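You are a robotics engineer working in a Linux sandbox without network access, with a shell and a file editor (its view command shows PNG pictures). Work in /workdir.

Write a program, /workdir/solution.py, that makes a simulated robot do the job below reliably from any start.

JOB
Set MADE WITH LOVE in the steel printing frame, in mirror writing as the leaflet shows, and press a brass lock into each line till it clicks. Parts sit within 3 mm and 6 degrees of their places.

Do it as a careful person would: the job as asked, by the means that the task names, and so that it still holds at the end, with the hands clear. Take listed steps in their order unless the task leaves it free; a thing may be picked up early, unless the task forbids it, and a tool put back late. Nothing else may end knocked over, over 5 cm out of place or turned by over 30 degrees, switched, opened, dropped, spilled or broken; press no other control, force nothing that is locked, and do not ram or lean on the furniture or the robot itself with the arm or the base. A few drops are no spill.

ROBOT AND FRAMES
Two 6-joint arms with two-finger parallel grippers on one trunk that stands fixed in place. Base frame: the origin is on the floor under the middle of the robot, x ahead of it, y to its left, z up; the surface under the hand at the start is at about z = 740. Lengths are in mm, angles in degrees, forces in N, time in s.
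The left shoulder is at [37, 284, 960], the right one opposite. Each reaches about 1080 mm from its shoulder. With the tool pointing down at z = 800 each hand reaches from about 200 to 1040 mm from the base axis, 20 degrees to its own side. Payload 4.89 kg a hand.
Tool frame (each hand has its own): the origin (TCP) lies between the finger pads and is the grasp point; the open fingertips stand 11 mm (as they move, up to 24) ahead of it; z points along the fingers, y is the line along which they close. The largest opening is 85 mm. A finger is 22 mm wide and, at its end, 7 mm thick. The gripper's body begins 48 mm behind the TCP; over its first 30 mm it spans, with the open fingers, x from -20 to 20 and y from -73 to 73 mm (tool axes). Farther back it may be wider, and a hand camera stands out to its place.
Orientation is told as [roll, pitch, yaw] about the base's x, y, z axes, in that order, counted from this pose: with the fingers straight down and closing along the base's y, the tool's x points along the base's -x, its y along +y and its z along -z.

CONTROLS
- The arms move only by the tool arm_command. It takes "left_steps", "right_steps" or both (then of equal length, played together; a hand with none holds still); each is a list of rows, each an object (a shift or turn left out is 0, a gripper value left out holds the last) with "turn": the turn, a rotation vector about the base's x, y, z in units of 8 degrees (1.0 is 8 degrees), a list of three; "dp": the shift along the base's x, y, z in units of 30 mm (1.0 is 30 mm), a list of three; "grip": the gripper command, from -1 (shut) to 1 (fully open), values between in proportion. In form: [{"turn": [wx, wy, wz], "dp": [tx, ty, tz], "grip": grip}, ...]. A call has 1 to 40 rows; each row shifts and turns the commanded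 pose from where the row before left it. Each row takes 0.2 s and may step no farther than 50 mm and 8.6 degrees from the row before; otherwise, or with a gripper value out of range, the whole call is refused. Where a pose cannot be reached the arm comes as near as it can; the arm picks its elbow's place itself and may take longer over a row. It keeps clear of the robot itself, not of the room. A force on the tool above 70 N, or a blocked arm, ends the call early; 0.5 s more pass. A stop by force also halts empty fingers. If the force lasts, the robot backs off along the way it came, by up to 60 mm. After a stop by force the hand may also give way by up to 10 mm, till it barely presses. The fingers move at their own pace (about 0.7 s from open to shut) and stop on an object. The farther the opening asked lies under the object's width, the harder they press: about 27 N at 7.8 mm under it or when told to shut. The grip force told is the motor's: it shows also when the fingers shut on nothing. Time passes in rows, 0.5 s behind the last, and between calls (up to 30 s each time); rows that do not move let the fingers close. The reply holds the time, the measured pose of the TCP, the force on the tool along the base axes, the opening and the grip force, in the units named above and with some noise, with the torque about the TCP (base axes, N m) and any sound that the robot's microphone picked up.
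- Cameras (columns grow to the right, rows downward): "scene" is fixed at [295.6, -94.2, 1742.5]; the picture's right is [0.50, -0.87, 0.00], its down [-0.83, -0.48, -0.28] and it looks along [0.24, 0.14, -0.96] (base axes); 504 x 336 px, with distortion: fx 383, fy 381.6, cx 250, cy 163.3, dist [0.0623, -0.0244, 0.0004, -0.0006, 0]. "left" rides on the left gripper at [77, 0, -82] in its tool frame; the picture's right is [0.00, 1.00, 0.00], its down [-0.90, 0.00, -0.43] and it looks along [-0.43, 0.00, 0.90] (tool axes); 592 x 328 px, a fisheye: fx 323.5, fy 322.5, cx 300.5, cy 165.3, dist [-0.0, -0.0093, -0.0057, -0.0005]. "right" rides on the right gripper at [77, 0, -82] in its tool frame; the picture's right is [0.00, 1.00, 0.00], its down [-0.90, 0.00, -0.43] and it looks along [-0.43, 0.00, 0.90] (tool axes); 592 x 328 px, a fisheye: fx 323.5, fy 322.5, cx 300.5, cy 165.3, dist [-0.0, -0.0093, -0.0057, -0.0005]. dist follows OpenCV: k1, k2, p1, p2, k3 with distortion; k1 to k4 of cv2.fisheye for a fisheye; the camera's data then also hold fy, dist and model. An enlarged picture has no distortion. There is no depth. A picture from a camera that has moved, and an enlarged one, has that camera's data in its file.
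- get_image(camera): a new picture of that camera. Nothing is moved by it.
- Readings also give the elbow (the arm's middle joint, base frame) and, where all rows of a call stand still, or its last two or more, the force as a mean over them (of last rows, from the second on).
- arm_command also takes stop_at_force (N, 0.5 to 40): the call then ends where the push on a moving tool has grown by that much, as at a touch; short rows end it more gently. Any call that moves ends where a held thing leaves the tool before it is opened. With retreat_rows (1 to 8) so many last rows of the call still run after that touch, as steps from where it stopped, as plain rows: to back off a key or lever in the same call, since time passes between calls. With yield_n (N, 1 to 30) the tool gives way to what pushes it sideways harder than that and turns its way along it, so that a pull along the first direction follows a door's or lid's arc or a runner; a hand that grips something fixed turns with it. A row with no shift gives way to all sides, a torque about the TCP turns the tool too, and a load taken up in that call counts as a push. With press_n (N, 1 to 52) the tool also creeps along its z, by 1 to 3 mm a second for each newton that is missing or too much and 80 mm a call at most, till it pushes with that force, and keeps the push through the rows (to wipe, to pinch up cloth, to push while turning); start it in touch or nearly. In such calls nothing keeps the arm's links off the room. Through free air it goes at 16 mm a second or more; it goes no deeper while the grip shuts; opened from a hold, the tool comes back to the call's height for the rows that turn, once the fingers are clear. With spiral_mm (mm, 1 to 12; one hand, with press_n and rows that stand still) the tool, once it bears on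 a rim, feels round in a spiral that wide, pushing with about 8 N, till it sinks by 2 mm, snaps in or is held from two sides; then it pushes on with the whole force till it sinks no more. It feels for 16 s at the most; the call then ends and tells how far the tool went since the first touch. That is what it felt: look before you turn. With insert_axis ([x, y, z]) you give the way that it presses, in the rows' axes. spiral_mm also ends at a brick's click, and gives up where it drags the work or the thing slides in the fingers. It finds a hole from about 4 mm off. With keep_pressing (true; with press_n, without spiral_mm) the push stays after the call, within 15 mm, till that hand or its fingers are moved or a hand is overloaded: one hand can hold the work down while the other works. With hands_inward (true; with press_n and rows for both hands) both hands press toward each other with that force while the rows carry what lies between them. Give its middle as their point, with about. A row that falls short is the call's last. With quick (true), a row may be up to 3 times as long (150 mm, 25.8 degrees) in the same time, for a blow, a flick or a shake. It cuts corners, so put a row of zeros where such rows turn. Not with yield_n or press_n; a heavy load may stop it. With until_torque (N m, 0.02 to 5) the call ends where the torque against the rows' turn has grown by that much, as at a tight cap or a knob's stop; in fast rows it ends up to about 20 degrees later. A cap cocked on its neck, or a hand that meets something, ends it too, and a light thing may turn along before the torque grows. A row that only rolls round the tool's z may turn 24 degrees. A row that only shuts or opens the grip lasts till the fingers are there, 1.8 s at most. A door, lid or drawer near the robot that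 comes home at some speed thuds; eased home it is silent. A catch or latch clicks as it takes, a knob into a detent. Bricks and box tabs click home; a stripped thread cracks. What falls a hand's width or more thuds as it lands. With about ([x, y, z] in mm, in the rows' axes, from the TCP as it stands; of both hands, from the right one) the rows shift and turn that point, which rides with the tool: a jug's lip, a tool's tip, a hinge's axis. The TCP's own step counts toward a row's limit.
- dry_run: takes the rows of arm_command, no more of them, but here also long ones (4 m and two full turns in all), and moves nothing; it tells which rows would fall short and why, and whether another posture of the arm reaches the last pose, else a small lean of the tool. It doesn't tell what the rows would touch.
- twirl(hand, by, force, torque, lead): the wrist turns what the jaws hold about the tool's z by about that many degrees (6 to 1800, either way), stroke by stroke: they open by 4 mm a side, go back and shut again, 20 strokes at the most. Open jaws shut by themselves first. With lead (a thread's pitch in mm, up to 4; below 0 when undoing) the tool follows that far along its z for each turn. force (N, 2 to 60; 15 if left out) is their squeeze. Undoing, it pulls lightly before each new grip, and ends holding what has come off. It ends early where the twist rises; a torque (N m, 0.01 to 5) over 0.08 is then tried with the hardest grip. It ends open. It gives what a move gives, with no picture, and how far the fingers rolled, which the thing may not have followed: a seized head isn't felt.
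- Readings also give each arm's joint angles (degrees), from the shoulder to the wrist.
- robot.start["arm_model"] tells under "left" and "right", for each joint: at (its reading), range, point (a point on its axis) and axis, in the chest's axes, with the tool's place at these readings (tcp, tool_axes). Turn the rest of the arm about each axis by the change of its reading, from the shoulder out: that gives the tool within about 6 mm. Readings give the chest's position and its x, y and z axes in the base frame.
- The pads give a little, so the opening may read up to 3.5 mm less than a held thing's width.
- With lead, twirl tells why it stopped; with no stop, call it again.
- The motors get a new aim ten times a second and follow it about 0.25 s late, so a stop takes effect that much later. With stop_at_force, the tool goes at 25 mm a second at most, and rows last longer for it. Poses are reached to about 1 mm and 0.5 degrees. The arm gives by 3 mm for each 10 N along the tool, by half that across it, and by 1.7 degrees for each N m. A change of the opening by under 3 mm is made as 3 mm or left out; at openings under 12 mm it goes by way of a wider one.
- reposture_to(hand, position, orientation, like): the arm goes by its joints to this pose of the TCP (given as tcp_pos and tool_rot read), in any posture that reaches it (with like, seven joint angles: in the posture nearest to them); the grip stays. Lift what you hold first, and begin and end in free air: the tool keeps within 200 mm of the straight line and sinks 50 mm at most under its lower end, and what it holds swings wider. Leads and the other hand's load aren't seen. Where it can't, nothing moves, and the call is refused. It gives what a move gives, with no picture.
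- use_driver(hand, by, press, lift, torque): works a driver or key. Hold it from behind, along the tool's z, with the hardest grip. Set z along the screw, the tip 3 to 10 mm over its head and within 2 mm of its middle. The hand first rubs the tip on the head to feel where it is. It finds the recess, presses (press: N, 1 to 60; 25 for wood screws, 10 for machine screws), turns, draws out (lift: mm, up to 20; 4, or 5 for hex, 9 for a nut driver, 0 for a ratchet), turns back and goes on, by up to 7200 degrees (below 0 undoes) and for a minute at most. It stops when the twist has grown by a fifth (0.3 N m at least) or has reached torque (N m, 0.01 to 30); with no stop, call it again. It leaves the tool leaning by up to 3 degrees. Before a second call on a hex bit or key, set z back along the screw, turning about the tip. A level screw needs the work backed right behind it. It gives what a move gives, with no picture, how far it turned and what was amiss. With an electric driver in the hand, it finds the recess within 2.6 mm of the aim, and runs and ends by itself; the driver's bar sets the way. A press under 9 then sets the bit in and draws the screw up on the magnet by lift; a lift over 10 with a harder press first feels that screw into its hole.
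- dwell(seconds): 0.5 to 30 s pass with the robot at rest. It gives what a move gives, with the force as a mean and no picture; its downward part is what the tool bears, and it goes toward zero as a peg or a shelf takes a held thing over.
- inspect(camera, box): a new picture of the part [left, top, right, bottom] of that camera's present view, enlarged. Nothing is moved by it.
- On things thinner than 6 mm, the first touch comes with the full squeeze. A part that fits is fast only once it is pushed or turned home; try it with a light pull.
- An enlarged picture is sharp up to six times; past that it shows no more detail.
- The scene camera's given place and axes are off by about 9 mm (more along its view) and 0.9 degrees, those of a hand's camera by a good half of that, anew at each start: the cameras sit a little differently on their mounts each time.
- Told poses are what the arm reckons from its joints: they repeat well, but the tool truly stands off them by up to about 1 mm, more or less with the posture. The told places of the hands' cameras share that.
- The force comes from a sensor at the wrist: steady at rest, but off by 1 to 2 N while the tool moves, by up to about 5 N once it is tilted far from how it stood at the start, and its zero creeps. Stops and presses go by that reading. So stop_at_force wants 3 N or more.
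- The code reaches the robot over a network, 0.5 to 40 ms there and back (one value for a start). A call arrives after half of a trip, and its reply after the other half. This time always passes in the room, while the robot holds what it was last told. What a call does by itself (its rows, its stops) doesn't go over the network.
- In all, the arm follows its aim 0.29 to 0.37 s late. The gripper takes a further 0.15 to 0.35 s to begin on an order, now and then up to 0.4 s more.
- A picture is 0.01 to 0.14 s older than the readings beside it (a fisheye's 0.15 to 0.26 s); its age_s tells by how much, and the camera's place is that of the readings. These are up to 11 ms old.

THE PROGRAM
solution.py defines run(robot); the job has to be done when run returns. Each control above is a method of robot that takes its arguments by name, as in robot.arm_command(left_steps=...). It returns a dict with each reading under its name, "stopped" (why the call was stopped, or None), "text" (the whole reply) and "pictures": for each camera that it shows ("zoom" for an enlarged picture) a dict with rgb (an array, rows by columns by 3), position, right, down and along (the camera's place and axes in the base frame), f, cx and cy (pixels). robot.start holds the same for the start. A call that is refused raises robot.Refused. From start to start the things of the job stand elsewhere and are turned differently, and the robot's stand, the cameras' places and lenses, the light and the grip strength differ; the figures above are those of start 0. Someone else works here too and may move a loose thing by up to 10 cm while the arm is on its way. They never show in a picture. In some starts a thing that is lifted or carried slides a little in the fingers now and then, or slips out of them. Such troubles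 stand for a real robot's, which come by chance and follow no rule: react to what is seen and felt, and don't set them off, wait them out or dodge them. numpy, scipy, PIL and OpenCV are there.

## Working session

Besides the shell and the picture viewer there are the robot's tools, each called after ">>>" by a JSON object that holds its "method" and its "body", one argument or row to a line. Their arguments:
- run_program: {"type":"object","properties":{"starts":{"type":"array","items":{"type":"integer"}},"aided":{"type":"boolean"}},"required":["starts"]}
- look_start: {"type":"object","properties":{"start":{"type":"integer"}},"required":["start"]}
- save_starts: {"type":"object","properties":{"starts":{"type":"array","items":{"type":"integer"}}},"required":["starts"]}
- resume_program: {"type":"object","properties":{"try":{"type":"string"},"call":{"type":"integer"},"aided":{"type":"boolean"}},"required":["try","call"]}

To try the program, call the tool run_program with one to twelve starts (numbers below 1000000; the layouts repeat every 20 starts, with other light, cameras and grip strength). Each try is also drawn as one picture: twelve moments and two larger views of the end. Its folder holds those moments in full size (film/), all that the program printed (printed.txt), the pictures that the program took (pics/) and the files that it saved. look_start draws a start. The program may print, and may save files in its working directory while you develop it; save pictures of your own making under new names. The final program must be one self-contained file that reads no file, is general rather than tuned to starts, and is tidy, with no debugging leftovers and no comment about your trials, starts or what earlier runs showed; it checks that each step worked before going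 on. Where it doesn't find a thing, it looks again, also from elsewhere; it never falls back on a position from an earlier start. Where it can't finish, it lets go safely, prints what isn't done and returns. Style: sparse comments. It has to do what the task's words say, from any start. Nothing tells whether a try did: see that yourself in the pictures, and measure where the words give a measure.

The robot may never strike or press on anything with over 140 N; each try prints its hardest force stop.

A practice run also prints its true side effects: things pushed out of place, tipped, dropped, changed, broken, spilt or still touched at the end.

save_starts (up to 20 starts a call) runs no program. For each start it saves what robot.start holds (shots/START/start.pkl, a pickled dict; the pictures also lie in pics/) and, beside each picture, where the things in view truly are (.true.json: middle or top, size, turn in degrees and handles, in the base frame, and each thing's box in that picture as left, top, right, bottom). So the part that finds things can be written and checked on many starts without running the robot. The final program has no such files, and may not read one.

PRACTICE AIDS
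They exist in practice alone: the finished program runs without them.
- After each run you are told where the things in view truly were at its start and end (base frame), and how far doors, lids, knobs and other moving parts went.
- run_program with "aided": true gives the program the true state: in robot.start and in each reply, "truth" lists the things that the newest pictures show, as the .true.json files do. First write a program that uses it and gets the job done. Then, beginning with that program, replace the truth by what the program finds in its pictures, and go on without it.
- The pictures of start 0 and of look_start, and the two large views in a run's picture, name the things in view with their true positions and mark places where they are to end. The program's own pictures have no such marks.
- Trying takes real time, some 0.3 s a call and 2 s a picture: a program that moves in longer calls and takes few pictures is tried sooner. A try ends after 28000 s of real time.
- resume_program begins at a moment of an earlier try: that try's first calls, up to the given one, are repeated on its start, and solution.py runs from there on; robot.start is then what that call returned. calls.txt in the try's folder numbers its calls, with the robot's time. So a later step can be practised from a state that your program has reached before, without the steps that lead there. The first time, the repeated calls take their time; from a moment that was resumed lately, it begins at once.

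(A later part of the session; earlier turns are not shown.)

```bash
cd /workdir; cat src/c_hand.py src/d_scene.py; cat mk.sh debug.py
```

```text
# ---------------------------------------------------------------- arms

def ground(level):
    return Box(Pose([600, 0, level - 100], np.eye(3)), [2000, 2000, 100])


def hand_outline(opening, shut=None):
    """Corners of boxes around the hand and wrist, for the fingers' whole way from opening to shut."""
    fingers = finger_corners(opening)
    if shut is not None:
        fingers = np.concatenate([fingers, finger_corners(shut)], 1)
    rest = [((-38, 38), (-40, 40), (-200, -78)), ((-55, 95), (-20, 20), (-124, -78)), ((-58, 58), (-58, 58), (-290, -195))]
    return [*fingers, *(np.array(list(itertools.product(*span))) for span in rest)]


def clearance(tools, outline, obstacles):
    """For each pose of the tool, the least gap between its boxes and the obstacles (separating axes)."""
    low, high = (np.array([f(corners, 0) for corners in outline]) for f in (np.min, np.max))
    p, R = np.array([t.p for t in tools]), np.array([t.R for t in tools])
    least = np.full(len(tools), np.inf)
    for box in obstacles:
        sides, centre = box.pose.R.T @ R, np.einsum("ni,nij->nj", box.pose.p - p, R)
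        crossed = np.cross(sides[:, :, None], np.eye(3)).reshape(-1, 9, 3) + 1e-6
        axes = unit(np.concatenate([sides, crossed, np.broadcast_to(np.eye(3), sides.shape)], 1))
        apart = np.abs(axes @ centre[..., None] - axes @ (low + high).T / 2) - np.abs(axes) @ (high - low).T / 2
        apart -= (np.abs(axes @ sides.transpose(0, 2, 1)) @ box.half)[..., None]
        least = np.minimum(least, apart.max(1).min(1))
    return least


def room(tools, opening, shut, obstacles, level):
    """The hand's clearance in these poses; its upper parts count as 6 mm nearer than they are."""
    outline = hand_outline(opening, shut)
    return np.minimum(clearance(tools, outline[:6], [ground(level), *obstacles]),
                      clearance(tools, outline[6:], [ground(PAD_TOP), *obstacles]) - 6)


class Kinematics:
    def __init__(self, start, side):
        model, chest = start["arm_model"][side], Pose(start["chest position"], axes_of(start["chest axes"]))
        used = np.linalg.norm(model["axis"], axis=1) > 0.5
        self.rest, self.limits, points, axes = (np.array(model[k])[used] for k in ("at", "range", "point", "axis"))
        self.points, self.axes = chest(points), unit(axes) @ chest.R.T
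        self.tool = chest @ Pose(model["tcp"], axes_of(model["tool_axes"]))
        self.low, self.high = np.array([-np.inf, -np.inf, TABLE + 105]), np.full(3, np.inf)

    def forward(self, joints):
        pose, points, axes = Pose(np.zeros(3), np.eye(3)), [], []
        for point, axis, R in zip(self.points, self.axes, turn(self.axes * (joints - self.rest)[:, None])):
            points.append(pose(point))
            axes.append(pose.R @ axis)
            pose = pose @ Pose(point - R @ point, R)
        return pose @ self.tool, np.array(points), np.array(axes)

    def solve(self, target):
        """Joint angles that come nearest to the target, and whether they reach it with room to spare."""
        joints = self.rest.copy()
        for _ in range(25):
            pose, points, axes = self.forward(joints)
            error = np.r_[target.p - pose.p, 300 * (target.R[:, 2] - pose.R[:, 2])]
            if np.linalg.norm(error) < 0.05:
                break
            rates = np.radians(np.c_[np.cross(axes, pose.p - points), 300 * np.cross(axes, pose.R[:, 2])])[:5]
            step = np.linalg.solve(rates @ rates.T + 0.02 * np.eye(5), rates @ error)
            joints[:5] += step * 20 / max(20, np.abs(step).max())
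        twist = heading(pose.R.T @ target.R[:, 0]) * np.sign(axes[5] @ pose.R[:, 2])
        joints[5] = wrap(joints[5] + twist)
        spare = np.minimum(joints - self.limits[:, 0], self.limits[:, 1] - joints)
        inside = (points[3:] > self.low).all() and (points[3:] < self.high).all()
        return joints, np.linalg.norm(error) < 1 and (spare > [10, 10, 15, 10, 10, 6]).all() and inside

    def reaches(self, *targets):
        return all(self.solve(target)[1] for target in targets)

    def path(self, poses, pace):
        """Straight lines through the poses, turning the way that the joints can, in steps of one row."""
        path, joints = [poses[0]], [self.solve(pose)[0] for pose in poses]
        for start, end, first, last in zip(poses, poses[1:], joints, joints[1:]):
            turns = [self.forward(q)[0].R for q in np.linspace(first, last, 9)]
            sweep = 8 * max(np.linalg.norm(rotvec(b @ a.T)) for a, b in zip(turns, turns[1:]))
            count = int(max(np.linalg.norm(end.p - start.p) / pace, sweep / 8)) + 1
            for t in np.arange(1, count) / count:
                path.append(Pose(start.p + t * (end.p - start.p), self.forward(first + t * (last - first))[0].R))
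            path.append(end)
        return path


class Hand:
    def __init__(self, robot, side):
        self.robot, self.side, self.state = robot, side, robot.start
        self.sign = 1 if side == "left" else -1
        self.arm, self.camera = Kinematics(robot.start, side), Camera(robot.start, side)
        self.load, self.held_width, self.clicked = None, 0, False

    @property
    def tool(self):
        return tool_pose(self.state, self.side)

    @property
    def opening(self):
        return self.state[self.side + "_width"]

    def play(self, rows, **options):
        """Plays rows until they end or are stopped; tells why they were stopped."""
        for first in range(0, len(rows), 40):
            self.state = self.robot.arm_command(**{self.side + "_steps": rows[first:first + 40]}, **options)
            self.clicked |= any(sound in str(self.state.get("heard")) for sound in ("snap", "click"))
            if self.state["stopped"]:
                break
        return self.state["stopped"]

    def move(self, *poses, pace=40, rest=2, **options):
        path = self.arm.path([self.tool, *poses], pace)
        rows = [{"dp": ((b.p - a.p) / 30).tolist(), "turn": (rotvec(b.R @ a.R.T) / 8).tolist()}
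                for a, b in zip(path, path[1:])]
        return self.play(rows + [{}] * rest, **options)

    def go(self, *poses, pace=40):
        """A move through free air that has to arrive."""
        for way in (poses, poses[-1:]):
            stopped = self.move(*way, pace=pace)
            if stopped:
                raise Trouble(f"the {self.side} arm was stopped: {stopped}")
            miss = poses[-1].inverse() @ self.tool
            if np.linalg.norm(miss.p) < 2.5 and np.linalg.norm(rotvec(miss.R)) < 2:
                return
        raise Trouble(f"the {self.side} arm fell short")

    def feel(self, target, force, pace):
        """A slow move that ends at a touch; tells whether it did."""
        stopped = self.move(target, pace=pace, stop_at_force=force)
        if self.load and not self.holds():
            raise Trouble(f"the {self.load.name} has slipped out of the fingers")
        return bool(stopped)

    def holds(self):
        return self.load is not None and -5 < self.opening - self.held_width < 2

    def travel(self, target, obstacles):
        """Goes to the target by the lowest way that keeps clear of the obstacles."""
        start, outline, ways = self.tool, hand_outline(self.opening), []
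        if self.load:
            outline.append(self.load.pose(self.load.shape.extremes))
        wanted = min(12, *clearance([start, target], outline, obstacles) - 1)
        for lift, back in ((None, 0), (0, 0), (30, 0), (20, 50), (80, 0), (60, 110), (150, 170)):
            level = max(start.p[2], target.p[2]) + (lift or 0)
            vias = [] if lift is None else [Pose([q.p[0] - back, q.p[1], level], q.R) for q in (start, target)]
            gap = clearance(self.arm.path([start, *vias, target], 10), outline, obstacles).min()
            ways.append((gap, vias))
            if gap >= wanted:
                break
        gap, vias = max(ways, key=lambda way: way[0])
        if gap < min(0, wanted):
            raise Trouble("there is no free way for the hand")
        self.go(*vias, target, pace=30 if self.load else 45)

    def grip(self, opening):
        self.play([{"grip": opening / 42.5 - 1}])

    def view(self, point=None, radius=None):
        """A whole picture, or an enlarged one of the surroundings of a point."""
        if point is None:
            picture = self.robot.get_image(camera=self.side)["pictures"][self.side]
        else:
            seen = (self.tool @ self.camera.mount).local(point)
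            size, half = self.camera.size, self.camera.lens["f"] * np.arctan(radius / np.linalg.norm(seen))
            middle = np.clip(to_pixels(self.camera.lens, seen), 0, size)
            box = np.r_[np.maximum(middle - half, 0), np.minimum(middle + half, size)]
            picture = self.robot.inspect(camera=self.side, box=[int(v) for v in box])["pictures"]["zoom"]
        return View(picture, self.camera, self.tool, self.opening)

    def aimed(self, point, distance, yaw, pitch, right=0.0, up=0.1):
        """The tool's pose from which the camera sees the point that far from the picture's middle."""
        R = turn(Z * yaw) @ turn(Y * pitch) @ DOWN
        return Pose(point - R @ self.camera.mount(distance * unit(np.array([right, -up, 1]))), R)


# ---------------------------------------------------------------- the table from above

CELL = 2.0
GRID = np.stack(np.meshgrid(np.arange(260, 940, CELL), np.arange(-620, 640, CELL), indexing="ij"), -1)


def disc(diameter):
    return cv2.getStructuringElement(cv2.MORPH_ELLIPSE, (int(diameter / CELL) | 1,) * 2)


def open_view(view):
    """Which pixels the fingers leave free."""
    free = np.ones(view.rgb.shape[:2], np.uint8)
    for corners in view.tool(finger_corners(view.opening)):
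        cv2.fillConvexPoly(free, cv2.convexHull(view.project(corners).astype(np.int32)), 0)
    return cv2.erode(free, np.ones((13, 13)), borderValue=0)


def from_above(view, image, level, leaflet=None):
    """The image laid onto the grid at this level, and how much each cell of it counts."""
    points, eye = np.dstack([GRID, np.full(GRID.shape[:2], level)]), view.pose.p
    uv = view.project(points)
    weight = sample(open_view(view), uv) * ramp(unit(eye - points)[..., 2], 0.55, 0.85)
    if leaflet:
        start, way = leaflet.pose.local(eye), (points - eye) @ leaflet.pose.R + 1e-9
        enter, leave = np.sort([(side * leaflet.half - start) / way for side in (-1, 1)], axis=0)
        weight *= enter.max(2) > np.minimum(leave.min(2), 1)
    return sample(image, uv), weight.astype(np.float32)


def top_maps(views, leaflet):
    """How much each cell looks like a small wooden or brass thing, and how far from plain its surroundings are."""
    total = seen = 0
    for view in views:
        shade = np.log(cv2.GaussianBlur(view.rgb.mean(2).astype(np.float32), (0, 0), 1.2) + 8)
        slope = np.hypot(*np.gradient(shade))
        layers, weight = from_above(view, np.dstack([materials(view.colour)[0], slope]), 756.0, leaflet)
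        total, seen = total + layers * weight[..., None], seen + weight
    solid, slope = np.moveaxis(total / (seen[..., None] + 0.05), 2, 0)
    large = cv2.morphologyEx((solid > 0.4).astype(np.uint8), cv2.MORPH_OPEN, disc(46))
    uneven = cv2.dilate(np.where(large | (seen < 0.3), 1, slope).astype(np.float32), disc(56))
    return solid * (1 - cv2.dilate(large, disc(18))), uneven


def footprints(outlines, margin):
    covered = np.zeros(GRID.shape[:2], np.uint8)
    for points in outlines:
        cells = np.round((points[:, :2] - GRID[0, 0]) / CELL).astype(np.int32)
        cv2.fillConvexPoly(covered, cv2.convexHull(cells[:, ::-1]), 1)
    return cv2.dilate(covered, disc(2 * margin))


def blobs(solid):
    score = cv2.GaussianBlur(solid, (0, 0), 6 / CELL)
    return [np.r_[xy, 758.0] for xy in GRID[(score > 0.27) & (score == cv2.dilate(score, disc(24)))]]


def arrow_rows(views):
    """Middles of three red marks in a row at the lines' pitch, the most often seen first."""
    rows = []
    for view in views:
        a, b = np.moveaxis(view.colour, 2, 0)
        _, _, stats, centres = cv2.connectedComponentsWithStats(((a - 0.7 * b > 0.3) & (b < 0.15)) * open_view(view))
        marks = view.on_level(centres[1:][stats[1:, 4] > 3], FRAME_TOP)
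        for middle in marks:
            near = marks[np.abs(np.linalg.norm(marks - middle, axis=1) - PITCH) < 4.5]
            rows += [middle for one, other in itertools.combinations(near, 2) if np.linalg.norm(one + other - 2 * middle) < 5]
    found = []
    for row in sorted(rows, key=lambda row: -sum(np.linalg.norm(row - other) < 15 for other in rows)):
        if all(np.linalg.norm(row - other) > 25 for other in found):
            found.append(row)
    return found


def find_leaflet(views):
    """A box behind the standing leaflet's face, from print that is matched between views."""
    sift, features, points = cv2.SIFT_create(contrastThreshold=0.015), [], []
    for view in views:
        keys, looks = sift.detectAndCompute(cv2.cvtColor(view.rgb, cv2.COLOR_RGB2GRAY), open_view(view))
        if len(keys) > 2:
            features.append((view.pose.p, view.rays([key.pt for key in keys]), looks))
    for (eye1, rays1, looks1), (eye2, rays2, looks2) in itertools.combinations(features, 2):
        for best, second in cv2.BFMatcher().knnMatch(looks1, looks2, k=2):
            one, other = rays1[best.queryIdx], rays2[best.trainIdx]
            if best.distance < 0.85 * second.distance and angle(one, other) > 12:
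                far, _, miss = np.linalg.solve(np.c_[one, -other, unit(np.cross(one, other))], eye2 - eye1)
                if far > 0 and abs(miss) < 3:
                    points.append(eye1 + far * one)
    points = np.reshape(points, (-1, 3))
    points = points[(points[:, 2] > TABLE + 10) & (points[:, 2] < TABLE + 400)]
    high, on = points[points[:, 2] > TABLE + 45], np.zeros(len(points), bool)
    if len(high) < 12:
        return None
    for a, b, c in high[np.random.default_rng(0).integers(len(high), size=(600, 3))]:
        normal = unit(np.cross(b - a, c - a))
        near = np.abs((points - a) @ normal) < 4
        if 0.05 < abs(normal[2]) < 0.85 and near.sum() > on.sum():
            on = near
    if on.sum() < 20:
        return None
    for _ in range(3):
        middle = points[on].mean(0)
        normal = np.linalg.svd(points[on] - middle, full_matrices=False)[2][2]
        on = np.abs((points - middle) @ normal) < 4
    normal *= np.sign(normal[2])
    along = unit(np.cross(Z, normal))
    face = Pose(middle, np.c_[along, np.cross(normal, along), normal])
    spread = face.local(points[on])
    spread = spread[cKDTree(spread).query(spread, k=6)[0][:, -1] < 45]
    low = np.array([spread[:, 0].min() - 42, (TABLE - 30 - middle[2]) / face.R[2, 1], -60])
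    high = np.array([spread[:, 0].max() + 42, spread[:, 1].max() + 120, 0])
    return Box(Pose(face((low + high) / 2), face.R), (high - low) / 2)
#!/bin/sh
cd /workdir; if [ "$1" = final ]; then cat src/[a-y]*.py > solution.py; else cat src/[a-y]*.py debug.py $1 > solution.py; fi; python -m py_compile solution.py && wc -l solution.py


import pickle, time, traceback
np.set_printoptions(precision=1, suppress=True, linewidth=200)
LOG = open('log.txt', 'w'); VIEWS = []; CALLS = [0]; JOB = []
def say(*a):
    print(f'[{CALLS[0]}]', *a, file=LOG, flush=True)
def show(x):
    if isinstance(x, Fit): return f'<{x.name} {x.pose.p} y{heading(x.pose.R[:,0]):.1f} T{x.tilt:.0f} c{x.cost:.0f} s{x.support:.2f} n{len(x.patches)}>'
    if isinstance(x, Pose): return f'({x.p} y{heading(x.R[:,0]):.1f} L{min(lean_of(x),180-lean_of(x)):.1f})'
    if isinstance(x, Grasp): return f'G({x.pose.p} z{x.pose.R[:,2]} w{x.width} o{x.opening} c{x.cost:.0f})'
    if isinstance(x, Hand): return x.side
    if isinstance(x, (tuple, list)): return ' '.join(map(show, x))
    return '' if isinstance(x, (Job, Patch)) else str(x)
def trace(cls, name, after=None):
    f = getattr(cls, name)
    def g(*a, **k):
        t = time.process_time()
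        try: r = f(*a, **k)
        except Trouble as e:
            say(name, show(a), 'TROUBLE', e); raise
        say(name, show(a), '->', show(r), after(*a) if after else '', f'{time.process_time()-t:.1f}s' if time.process_time()-t > 1.5 else '')
        return r
    setattr(cls, name, g)
st = lambda h, *a: f"| {h.tool.p} F{h.state[h.side+'_force']} w{h.opening} g{h.state[h.side+'_grip_force']} {h.state.get('heard','')} {(h.state['stopped'] or '')[:70]}"
for n in ('sight', 'examine', 'plan_setting', 'plan_turning', 'pick', 'put_down', 'set_in', 'press_home', 'inspect_slot', 'let_go', 'fill'): trace(Job, n)
trace(Job, 'calibrate', lambda j, h: show(j.frame) + str((h.camera.told.inverse() @ h.camera.mount).p))
trace(Job, 'survey', lambda j: ''.join(p.name[0] for p in j.parts) + ' ' + str(j.leaflet and (j.leaflet.pose.p, j.leaflet.half)))
trace(Job, 'measure_load', lambda j, h: f'{h.load.pose.p} {rotvec(h.load.pose.R @ DOWN)}')
trace(Hand, 'feel', st); trace(Hand, 'grip', st)
_play = Hand.play
def play(self, rows, **k):
    r = _play(self, rows, **k)
    if 'press_n' in k or self.state.get('heard') or (r and 'stop_at_force' not in k): say('play', k, st(self), self.state['text'].split('\n')[0][:150] if r else '')
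    return r
Hand.play = play
_refine = Fit.refine
def refine(self, patches, reaches, pull=None):
    before = self.pose; _refine(self, patches, reaches, pull)
    if pull not in (None, resting):
        d = before.inverse() @ self.pose; say('   fit', self.name, d.p, rotvec(d.R), f's{self.support:.2f} c{self.cost:.0f}')
        VIEWS.append((CALLS[0], self.name, before, self.pose, patches[0].view, patches[0].at(np.full(2, 89.5))))
    return self
Fit.refine = refine
class Spy:
    def __init__(self, robot): self.robot, self.start, self.Refused, self.truth = robot, robot.start, robot.Refused, {}
    def __getattr__(self, n):
        def f(**k):
            CALLS[0] += 1
            r = getattr(self.robot, n)(**k)
            return r
        return f
_init = Job.__init__
def init(self, robot): _init(self, robot); JOB.append(self)
Job.__init__ = init
_view = Hand.view; SHOTS = []
def view(self, point=None, radius=None):
    v = _view(self, point, radius); SHOTS.append(dict(v.lens, call=CALLS[0], hand=self.side, tcp=self.tool.p, Rt=self.tool.R, width=self.opening, point=point, radius=radius, rgb=None)); return v
Hand.view = view
_run = run
def run(robot):
    try: _run(Spy(robot))
    finally:
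        j = JOB[0]
        if 'truth' in robot.start:
            hand = j.hands[0]; j.go_to_first(hand, [hand.aimed(j.frame([-55, 0, 0]), 300, 0, 15)])
            T = robot.get_image(camera='left')['truth']
            F = [t for t in T if 'frame' in t['name']][0]; F = Pose(F['centre'], turn(Z * F['yaw'])) @ Pose([55, 0, 8], np.eye(3))
            for t in T:
                if 'frame' not in t['name']: say('TRUE', t['name'], F.local(t['centre']), round(wrap(t['yaw'] - heading(F.R[:, 0]))), t['tilt'])
        pickle.dump(dict(shots=SHOTS, cams={h.side: dict(lens=h.camera.lens, told=(h.camera.told.p, h.camera.told.R), mount=(h.camera.mount.p, h.camera.mount.R), cast=h.camera.cast) for h in j.hands},
                         fits=[(c, n, (a.p, a.R), (b.p, b.R), p) for c, n, a, b, v, p in VIEWS]), open('log.pkl', 'wb'))
```

```bash
cd /workdir; cat src/e_job.py
```

```text
# ---------------------------------------------------------------- the job

def line_slots(row):
    edge = LINE_START
    for name in [*LINES[row], LOCK]:
        half = SHAPES[name].half
        yield Fit(name, Pose([edge - half[0], (1 - row) * PITCH, FLOOR - FRAME_TOP + half[2]], np.eye(3)))
        edge -= 2 * half[0]


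ROWS = [list(line_slots(row)) for row in range(len(LINES))]
SLOTS = [slot for row in ROWS for slot in row[:-1]] + [row[-1] for row in ROWS]
CLEAR = 780.0
GRIP_HEIGHT = 11.5


def yaw_of(tool):
    return heading(tool.R[:, 1]) - 90


def lean_of(tool):
    return angle(tool.R[:, 2], -Z)


def level_of(part):
    return TABLE if part.bottom < (TABLE + PAD_TOP) / 2 else PAD_TOP


class Grasp:
    """The tool's pose in a part's axes, the width that it grips and how far it opens beforehand."""

    def __init__(self, pose, width, play, cost=0.0):
        self.pose, self.width, self.opening, self.cost = pose, width, width + play, cost

    def approach(self, part):
        """Poses of the tool: clear of everything, just short of the part, and around it."""
        tool = part.pose @ self.pose
        short = tool.shifted(-22 * tool.R[:, 2])
        gap = clearance([short], hand_outline(self.opening), [ground(max(CLEAR, part.box.corners[:, 2].max()))])[0]
        return short.shifted(Z * max(5, 10 - gap)), short, tool


def setting_grasps(shape):
    """Grasps from the inked side that leave the fingers above the frame and off the neighbour in the line."""
    place = [-max(0, 13 - shape.half[0]), 0, GRIP_HEIGHT - shape.half[2] + tip_reach(24)]
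    return [Grasp(Pose(place, turn(Z * yaw) @ DOWN), 24, play, 300 / play) for play in (15, 8) for yaw in (0, 180)]


def turning_grasps(part):
    """Grasps across any two faces and at any slant, from above."""
    grasps = []
    for axis, side, slant in itertools.product(range(3), (1, -1), range(0, 360, 5)):
        y = side * np.eye(3)[axis]
        z = turn(y * slant) @ np.eye(3)[axis - 1]
        R, width = np.c_[np.cross(y, z), y, z], 2 * part.shape.half[axis] + (axis == 2 and part.name != LOCK) * RELIEF
        if angle(part.pose.R @ z, -Z) < 58:
            for depth, aside, play in itertools.product((2, -1, -4), (0, -4, 4), (15, 8)):
                pose = Pose(R @ [aside, 0, depth - tip_reach(width)], R)
                grasps.append(Grasp(pose, width, play, 300 / play - 4 * depth + 2 * abs(aside) + 40 * (axis == 2)))
    return grasps


class Job:
    def __init__(self, robot):
        self.hands = [Hand(robot, side) for side in HANDS]
        self.hand = None
        self.frame = self.leaflet = self.uneven = None
        self.levels, self.parts, self.done, self.surveys = {}, [], [], 0

    # ---- getting about

    def obstacles(self, but=None):
        boxes = [part.box for part in self.parts if part is not but] + [fit.box for fit in self.placed()]
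        if self.frame:
            boxes.append(Box(self.frame @ Pose([-55, 0, -7.5], np.eye(3)), [70, 68, 7.5]))
        return boxes + ([self.leaflet] if self.leaflet else [])

    def placed(self):
        return [Fit(slot.name, self.frame @ slot.pose) for slot in self.done]

    def travel(self, hand, target):
        if self.hand not in (None, hand):
            self.park(self.hand)
        self.hand = hand
        hand.travel(target, [ground(CLEAR), *self.obstacles()])

    def park(self, hand):
        aside = 300 + (max(0, hand.sign * self.frame.p[1]) if self.frame else 0)
        hand.travel(Pose([350, hand.sign * aside, 1060], DOWN), [ground(CLEAR), *self.obstacles()])

    def hands_for(self, point):
        return sorted(self.hands, key=lambda hand: -hand.sign * (point[1] - self.frame([-55, 0, 0])[1]))

    def go_to_first(self, hand, poses):
        """Goes to the first of these poses that is free and in reach."""
        gaps = clearance(poses, hand_outline(hand.opening), [ground(CLEAR), *self.obstacles()])
        pose = next((pose for pose, gap in zip(poses, gaps) if gap > 8 and hand.arm.reaches(pose)), None)
        if pose:
            self.travel(hand, pose)
        return pose is not None

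    # ---- looking

    def overview(self):
        views, shift = [], 25 * (self.surveys % 3)
        self.surveys += 1
        for hand in self.hands:
            hand.grip(85)
            own = []
            for x, y, pitch in ((330, 250, 0), (470, 250, 0), (590, 330, -8), (590, 120, -8)):
                R = turn(Y * pitch) @ DOWN
                self.travel(hand, Pose([x - shift, hand.sign * (y - shift) + 20, 1130] - R @ hand.camera.mount.p, R))
                own.append(hand.view())
            if hand.side not in self.levels:
                hand.camera.balance(own)
            views += own
        return views

    def sight(self, hand, middle, yaw=0):
        """The frame as seen from right above its arrows, with the hand turned about as given."""
        for distance, pitch, swing in ((175, 13, 0), (215, 2, 0), (240, 24, 30), (240, 8, -60)):
            poses = [hand.aimed(middle, distance, yaw + swing + more, pitch, up=0.2) for more in (0, 15, -15, 40, -40)]
            if self.go_to_first(hand, poses):
                found = sight_frame(hand.view(middle, 66 + abs(swing) / 2), self.levels.get(hand.side, FRAME_TOP))
                if found:
                    return found[0]
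        return None

    def calibrate(self, hand):
        middle, sights = self.frame(ARROW.mean(0)), []
        for distance, yaw, pitch, right in ((300, 0, 20, 0), (230, -70, 0, 0), (230, 0, 5, 0.42), (230, 0, 5, -0.42),
                                            (230, 70, 0, 0), (190, 0, 28, 0), (230, 35, 12, 0.3), (230, -35, 12, -0.3)):
            if len(sights) < 6 and self.go_to_first(hand, [hand.aimed(middle, distance, yaw, pitch, right)]):
                view = hand.view(middle, 72)
                found = sight_frame(view)
                sights += [(view, *found)] if found else []
        frame, error = calibrate(hand.camera, sights) if len(sights) >= 4 else (None, np.inf)
        if error > 0.6:
            raise Trouble(f"the {hand.side} camera could not be set by the frame's arrows")
        self.frame, self.levels[hand.side] = frame, frame.p[2]

    def survey(self):
        """Finds the frame, the leaflet and all loose parts; what is still in its place isn't examined again."""
        views = self.overview()
        self.leaflet = self.leaflet or find_leaflet(views)
        spots = ([self.frame(ARROW.mean(0))] if self.frame else []) + arrow_rows(views)[:3]
        frame = next(filter(None, (self.sight(self.hand, spot) for spot in spots)), None)
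        if frame is None:
            raise Trouble("the frame was not found")
        self.frame = frame
        for hand in self.hands[::-1]:
            if hand.side not in self.levels:
                self.calibrate(hand)
        self.leaflet = find_leaflet(views) or self.leaflet
        solid, self.uneven = top_maps(views, self.leaflet)
        self.parts = [part for part in self.parts if solid[footprints([part.box.corners], 0) > 0].mean() > 0.45]
        solid *= 1 - footprints(self.frame(ARROWS), 4)
        things = np.array([self.frame.p, *blobs(solid)])
        for hand in self.hands:
            hand.arm.low[1], hand.arm.high[:2] = min(-460, things[:, 1].min() - 210), np.maximum(things[:, :2].max(0) + 210, 460)
        for _ in range(2):
            spots = blobs(solid * (1 - footprints([fit.box.corners for fit in self.parts + self.placed()], 7)))
            while spots:
                spots.sort(key=lambda p: np.linalg.norm(p - self.hand.tool.p) + 1000 * (self.hands_for(p)[0] is not self.hand))
                spot = spots.pop(0)
                if self.examine(spot) is None:
                    solid *= 1 - footprints([spot[None]], 14)

    def patch(self, hand, point, but=None):
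        others = [fit.box for fit in self.parts + self.placed() if fit is not but]
        return Patch(hand.view(point, 36), point, others)

    def examine(self, point):
        """Looks at a spot from side after side until it is clear what lies there, and notes it."""
        hand, patches, fits = self.hands_for(point)[0], [], []
        for count in range(1, 5):
            def worth(pose):
                toward = pose(hand.camera.mount.p) - point
                effort = 0.1 * abs(wrap(yaw_of(pose) - yaw_of(hand.tool))) + 0.1 * abs(wrap(yaw_of(pose))) + 0.3 * lean_of(pose)
                news = min([angle(toward, patch.eye - point) for patch in patches] + [45])
                lying = bool(fits) and fits[0].name != LOCK and fits[0].tilt > 45
                return news - effort - (0.8 * angle(toward, fits[0].pose.R[:, 2]) if lying else 0)

            poses = [hand.aimed(point, 215, yaw, pitch) for yaw in range(-160, 161, 20) for pitch in (0, -14, -28)]
            if not self.go_to_first(hand, sorted(poses, key=worth, reverse=True)):
                break
            patches = patches + [self.patch(hand, point)]
            fits = recognise(patches, fits)
            if not fits or fits[0].support < 0.45:
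                if count > 1:
                    break
                continue
            best, point = fits[0], fits[0].pose.p
            lead = min([fit.cost for fit in fits[1:]] + [np.inf]) - best.cost
            if best.support > 0.7 and lead > 20 and (count > 1 or (best.tilt < 5 and best.name != LOCK)):
                break
        if not fits or fits[0].support < 0.55 or fits[0].cost > 330:
            return None
        if all(np.linalg.norm(fits[0].pose.p - fit.pose.p) > 9 for fit in self.parts + self.placed()):
            self.parts.append(fits[0])
            return fits[0]
        return None

    # ---- planning

    def free_grasps(self, part, grasps):
        """Those of the grasps for which there is room, with a tight fit added to their cost."""
        near = [box for box in self.obstacles(part) if np.linalg.norm(box.pose.p - part.pose.p) < 220 + box.half.max()]
        free = []
        for (width, opening), group in itertools.groupby(sorted(grasps, key=lambda g: (g.width, g.opening)),
                                                         lambda g: (g.width, g.opening)):
            group = list(group)
            tools = [part.pose @ grasp.pose for grasp in group]
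            gaps = np.min([room([tool.shifted(-back * tool.R[:, 2]) for tool in tools], opening, width, near, level_of(part))
                           for back in (0, 22)], 0)
            for grasp, gap in zip(group, gaps):
                grasp.cost += 8 * max(0, 3.5 - gap)
            free += [grasp for grasp, gap in zip(group, gaps) if gap > 1.2]
        return free

    def plan_setting(self, hand, part, slot):
        """A grasp with which the part can go straight into its slot; the part's axes are chosen to suit."""
        options, pose = [], part.pose
        for same in part.shape.alike:
            part.pose = Pose(pose.p, pose.R @ same)
            if angle(part.pose.R[:, 2], Z) < 42:
                for grasp in self.free_grasps(part, setting_grasps(part.shape)):
                    there = self.frame @ slot.pose @ grasp.pose
                    poses = [*grasp.approach(part), there]
                    if hand.arm.reaches(*poses) and room([there], 32, 24, [self.leaflet] * bool(self.leaflet), TABLE)[0] > 2:
                        turning = abs(wrap(yaw_of(poses[0]))) + abs(wrap(yaw_of(there)))
                        options.append((grasp.cost + turning / 20, part.pose, grasp))
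        _, part.pose, grasp = min(options, key=lambda option: option[0], default=(0, pose, None))
        return grasp

    def plan_putting(self, hand, name, grasp, up, near, but=None):
        """The tool's pose for standing a held part on a free, plain spot with its axis `up` upward."""
        def awkward(tool):
            inked_side = tool.R @ grasp.pose.R[2]
            return abs(wrap(yaw_of(tool))) + 400 * abs(inked_side[0])

        shape, obstacles = SHAPES[name], self.obstacles(but)
        corners = np.vstack([box.corners for box in obstacles if box is not self.leaflet])
        low, high = corners[:, :2].min(0) - [30, 0], corners[:, :2].max(0)
        cost = 3000 * np.maximum(self.uneven - 0.012, 0) + np.linalg.norm(GRID - near[:2], axis=2) / 10
        cost[footprints([box.corners for box in obstacles], 46) > 0] = np.inf
        cost[((GRID < low) | (GRID > high)).any(2)] = np.inf
        for _ in range(25):
            if not np.isfinite(cost.min()):
                break
            spot = np.r_[GRID[np.unravel_index(cost.argmin(), cost.shape)], TABLE - (shape.extremes @ up).min()]
            cost[np.linalg.norm(GRID - spot[:2], axis=2) < 30] = np.inf
            tools = [Pose(spot, turn(Z * yaw) @ facing(up).T) @ grasp.pose for yaw in range(0, 360, 20)]
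            gaps = clearance(tools, hand_outline(grasp.width + 15, grasp.width), obstacles)
            for tool in sorted(itertools.compress(tools, gaps > 10), key=awkward):
                if hand.arm.reaches(tool, tool.shifted(70 * Z)):
                    return tool
        return None

    def plan_turning(self, hand, part):
        """A grasp and a pose to put the part down in: upright if that can be done, else on a side."""
        grasps = self.free_grasps(part, turning_grasps(part))
        tops = [same[:, 2] for same in part.shape.alike[:3:2]]
        for ups in (tops, [X, -X, Y, -Y]):
            options = []
            for up, grasp in itertools.product(ups, grasps):
                leans = lean_of(part.pose @ grasp.pose), angle(grasp.pose.R[:, 2], -up)
                if leans[1] < 58:
                    options.append((grasp.cost + (leans[0] ** 2 + leans[1] ** 2) / 60, up, grasp))
            for _, up, grasp in sorted(options, key=lambda option: option[0]):
                standing = Pose(Z * (TABLE - (part.shape.extremes @ up).min()), facing(up).T) @ grasp.pose
                if room([standing], grasp.width + 15, grasp.width, [], TABLE)[0] > 2 and hand.arm.reaches(*grasp.approach(part)):
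                    there = self.plan_putting(hand, part.name, grasp, up, part.pose.p, part)
                    if there:
                        return grasp, there
        return None

    # ---- handling

    def pick(self, hand, part, grasp):
        hand.grip(grasp.opening)
        self.travel(hand, grasp.approach(part)[0])
        patch = self.patch(hand, part.pose.p, part)
        again = Fit(part.name, part.pose).refine([patch], (3, 2, 1.4, 1), held_to(part.pose, [0.3] * 6))
        if again.support < 0.5 or np.linalg.norm(np.cross(again.pose.p - part.pose.p, patch.pose.R[:, 2])) > 2.5:
            self.parts.remove(part)
            raise Trouble(f"the {part.name} is not where it was seen")
        part.refine([*part.patches, patch], (2, 1.4, 1), resting)
        if part.tilt < 4:
            top = max((part.pose.R @ same[:, 2] for same in part.shape.alike), key=lambda axis: axis[2])
            part.pose = Pose(part.pose.p, turn(np.degrees(np.cross(top, Z))) @ part.pose.R)
        above, short, tool = grasp.approach(part)
        hand.move(short, pace=10, stop_at_force=6)
        hand.feel(tool, 6, 4)
        self.parts.remove(part)
        if np.linalg.norm(hand.tool.p - tool.p) > 3:
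            raise Trouble(f"the fingers met something on their way to the {part.name}")
        hand.grip(0)
        hand.load, hand.held_width = Fit(part.name, hand.tool.inverse() @ part.pose), grasp.width
        if not hand.holds():
            hand.load = None
            raise Trouble(f"the {part.name} was not gripped squarely")
        axes = grasp.pose.R.T
        hand.load.pose = Pose(hand.load.pose.p * [1, 0, 1], axes)
        if hand.feel(hand.tool.shifted(12 * Z), 12, 4):
            hand.load = None
            raise Trouble(f"the {part.name} does not come up")
        self.rise(hand)

    def rise(self, hand):
        outline = hand_outline(hand.opening) + ([hand.load.box.corners] if hand.load else [])
        gap = clearance([hand.tool], outline, [ground(CLEAR)])[0]
        if gap < 10:
            hand.go(hand.tool.shifted(Z * (12 - gap)), pace=15)

    def release(self, hand, play):
        hand.grip(min(85, max(hand.opening, hand.held_width) + play))
        hand.load = None
        if lean_of(hand.tool) > 5:
            hand.feel(hand.tool.shifted(-20 * hand.tool.R[:, 2]), 10, 5)
        self.rise(hand)

    def put_down(self, hand, tool):
        """Stands the held part on the table or a pad and looks at it."""
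        outline = [*hand_outline(hand.opening), hand.load.box.corners]
        self.travel(hand, tool.shifted(Z * (12 - clearance([tool], outline, [ground(CLEAR)])[0])))
        if not (hand.feel(tool.shifted(18 * Z), 5, 10) or hand.feel(tool.shifted(-6 * Z), 5, 2)):
            raise Trouble("no ground was felt under the part")
        spot = hand.tool(hand.load.pose.p)
        self.release(hand, 15)
        if self.examine(spot) is None:
            raise Trouble("the part that was put down is not seen there")

    def measure_load(self, hand):
        """Corrects the held part's pose in the fingers from a picture."""
        load = hand.load
        point = hand.tool(load.pose.p)
        patch, fits = Patch(hand.view(point, 34), point), []
        for shift, slant in (([0, 0, 0], 0), *itertools.product(([0, 0, 0], [0, 0, -5], [4, 0, -2], [-4, 0, -2]), (-12, 0, 12))):
            seed = patch.view.tool @ load.pose @ Pose(shift, turn(Y * slant))
            fits.append(Fit(load.name, seed).refine([patch], (3, 2, 1.4, 1, 1), held_to(seed, [0.1, 0.5, 0.25, 9, 0.1, 9])))
            if fits[0].support > 0.8:
                break
        best = max(fits, key=lambda fit: fit.support)
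        if best.support > 0.55:
            seen = patch.view.tool.inverse() @ best.pose
            slant = rotvec(load.pose.R.T @ seen.R)[1]
            load.pose = Pose(seen.p, load.pose.R @ turn(Y * slant * (abs(slant) > 3)))

    def set_in(self, hand, slot):
        """Lowers the held part into its line and slides it up to the one before."""
        frame = self.sight(hand, self.frame(ARROW.mean(0)), yaw_of(self.frame @ slot.pose @ hand.load.pose.inverse()))
        if frame is None:
            raise Trouble("the frame is not where it was seen")
        self.frame, goal = frame, frame @ slot.pose

        def tool_at(*offset):
            return goal.shifted(goal.R @ offset) @ hand.load.pose.inverse()

        def offset():
            return goal.local(hand.tool(hand.load.pose.p))

        def slide():
            for _ in range(2):
                hand.feel(hand.tool.shifted(goal.R[:, 0] * (3 - offset()[0])), 4, 0.8)
                if offset()[0] > -1.5:
                    break

        self.travel(hand, tool_at(-4.5, 0, 46))
        self.measure_load(hand)
        if lean_of(tool_at(0, 0, 0)) > 20 or room([tool_at(0, 0, 0)], 24, 24, [], FRAME_TOP)[0] < -1:
            raise Trouble(f"the {slot.name} has shifted too far in the fingers")
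        hand.go(tool_at(-4.5, 0, 34), pace=10)
        rim = FRAME_TOP - FLOOR
        for aside in (0, 1, -1, 2, -2):
            if hand.feel(tool_at(-4.5, aside, rim + 4), 5, 5) and offset()[2] > rim + 6:
                raise Trouble(f"something is in the way of the {slot.name}")
            if slot.name == LOCK:
                slide()
            hand.feel(tool_at(offset()[0], aside, -6), 5, 1.8)
            if offset()[2] < 4.5:
                break
            hand.go(tool_at(-4.5, aside, rim + 9), pace=6)
        else:
            raise Trouble(f"the {slot.name} does not enter its line")
        if slot.name == LOCK:
            hand.play([{}] * 8, press_n=22)
        else:
            slide()
        self.release(hand, 8)

    def press_home(self, hand, slot):
        """Presses a lock with the shut fingertips."""
        hand.grip(0)
        top = self.frame @ slot.pose @ Pose([-5.5, 0, slot.shape.half[2] + tip_reach(0)], DOWN)
        poses = [top, top @ Pose(np.zeros(3), turn(Z * 180))]
        top = min(poses, key=lambda pose: abs(wrap(yaw_of(pose) - yaw_of(hand.tool))))
        self.travel(hand, top.shifted(30 * Z))
        hand.feel(top.shifted(-3 * Z), 5, 2.5)
        for force in (30, 45):
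            if not hand.clicked and abs(hand.tool.p[2] - top.p[2]) < 4:
                hand.play([{}] * 8, press_n=force)
        self.rise(hand)

    def sits(self, patch, slot):
        """Whether this picture shows the right part in the slot."""
        goal = self.frame @ slot.pose
        fit = Fit(slot.name, goal).refine([patch], (2.5, 1.7, 1.2, 1), held_to(goal, [0.05, 0.05, 5, 3, 3, 0.05]))
        miss = goal.inverse() @ fit.pose
        return fit.support > 0.5 and np.linalg.norm(miss.p) < 2.4 and np.linalg.norm(rotvec(miss.R)) < 4

    def inspect_slot(self, hand, slot, here=False):
        """Checks a slot: from where the hand is if it is near, and before giving up from elsewhere."""
        point = self.frame(slot.pose.p)
        for yaw, pitch in [(None, None)] * here + [(0, 10), (70, 0), (-70, 18)]:
            if yaw is None or self.go_to_first(hand, [hand.aimed(point, 190, yaw, pitch)]):
                if self.sits(Patch(hand.view(point, 36), point), slot):
                    return True
        return False

    def fill(self, slot):
        """One step toward filling the slot: its part is either set, or turned and put down for another grasp."""
        parts = sorted((part for part in self.parts if part.name == slot.name), key=lambda part: part.tilt)
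        if not parts and slot.name != LOCK:
            parts = [part for part in self.parts if part.tilt > 45 and part.name != LOCK and part.name in "".join(LINES)]
        if not parts:
            self.parts = self.parts if self.surveys % 3 else []
            raise Trouble(f"no {slot.name} was found")
        for part in parts:
            for hand in self.hands_for(part.pose.p):
                grasp = part.name == slot.name and self.plan_setting(hand, part, slot)
                if grasp:
                    self.pick(hand, part, grasp)
                    hand.clicked = False
                    self.set_in(hand, slot)
                    if not self.inspect_slot(hand, slot, here=True):
                        raise Trouble(f"the {slot.name} does not sit in its place")
                    if slot.name == LOCK and not hand.clicked:
                        self.press_home(hand, slot)
                        if not hand.clicked:
                            raise Trouble("the lock did not click")
                    self.done.append(slot)
                    return
        for part in parts:
            for hand in self.hands_for(part.pose.p):
                plan = self.plan_turning(hand, part)
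                if plan:
                    self.pick(hand, part, plan[0])
                    self.put_down(hand, plan[1])
                    return
        self.parts.remove(parts[0])
        raise Trouble(f"there is no room to grasp the {slot.name}")

    def let_go(self):
        """Puts down what the working hand still holds and lifts it clear."""
        hand = self.hand
        if hand.holds():
            self.rise(hand)
            load = hand.load
            up = max([*np.eye(3), *-np.eye(3)], key=lambda axis: (hand.tool.R @ load.pose.R @ axis)[2])
            there = self.plan_putting(hand, load.name, Grasp(load.pose.inverse(), hand.held_width, 15), up, hand.tool.p)
            if there:
                return self.put_down(hand, there)
            hand.feel(hand.tool.shifted(-70 * Z), 5, 3)
        self.release(hand, 8)

    def work(self):
        for hand in self.hands:
            self.park(hand)
        steps, sure = 0, False
        while len(self.done) < len(SLOTS) and steps < 12:
            count = len(self.done)
            try:
                if not sure:
                    self.survey()
                    sure = True
                self.fill(next(slot for slot in SLOTS if slot not in self.done))
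            except Trouble as trouble:
                print(f"Looking again: {trouble}.")
                sure = False
                self.let_go()
            steps = 0 if len(self.done) > count else steps + 1


def run(robot):
    job = Job(robot)
    job.work()
    for hand in job.hands:
        job.park(hand)
    print("Done" if len(job.done) == len(SLOTS) else "Not done")
```

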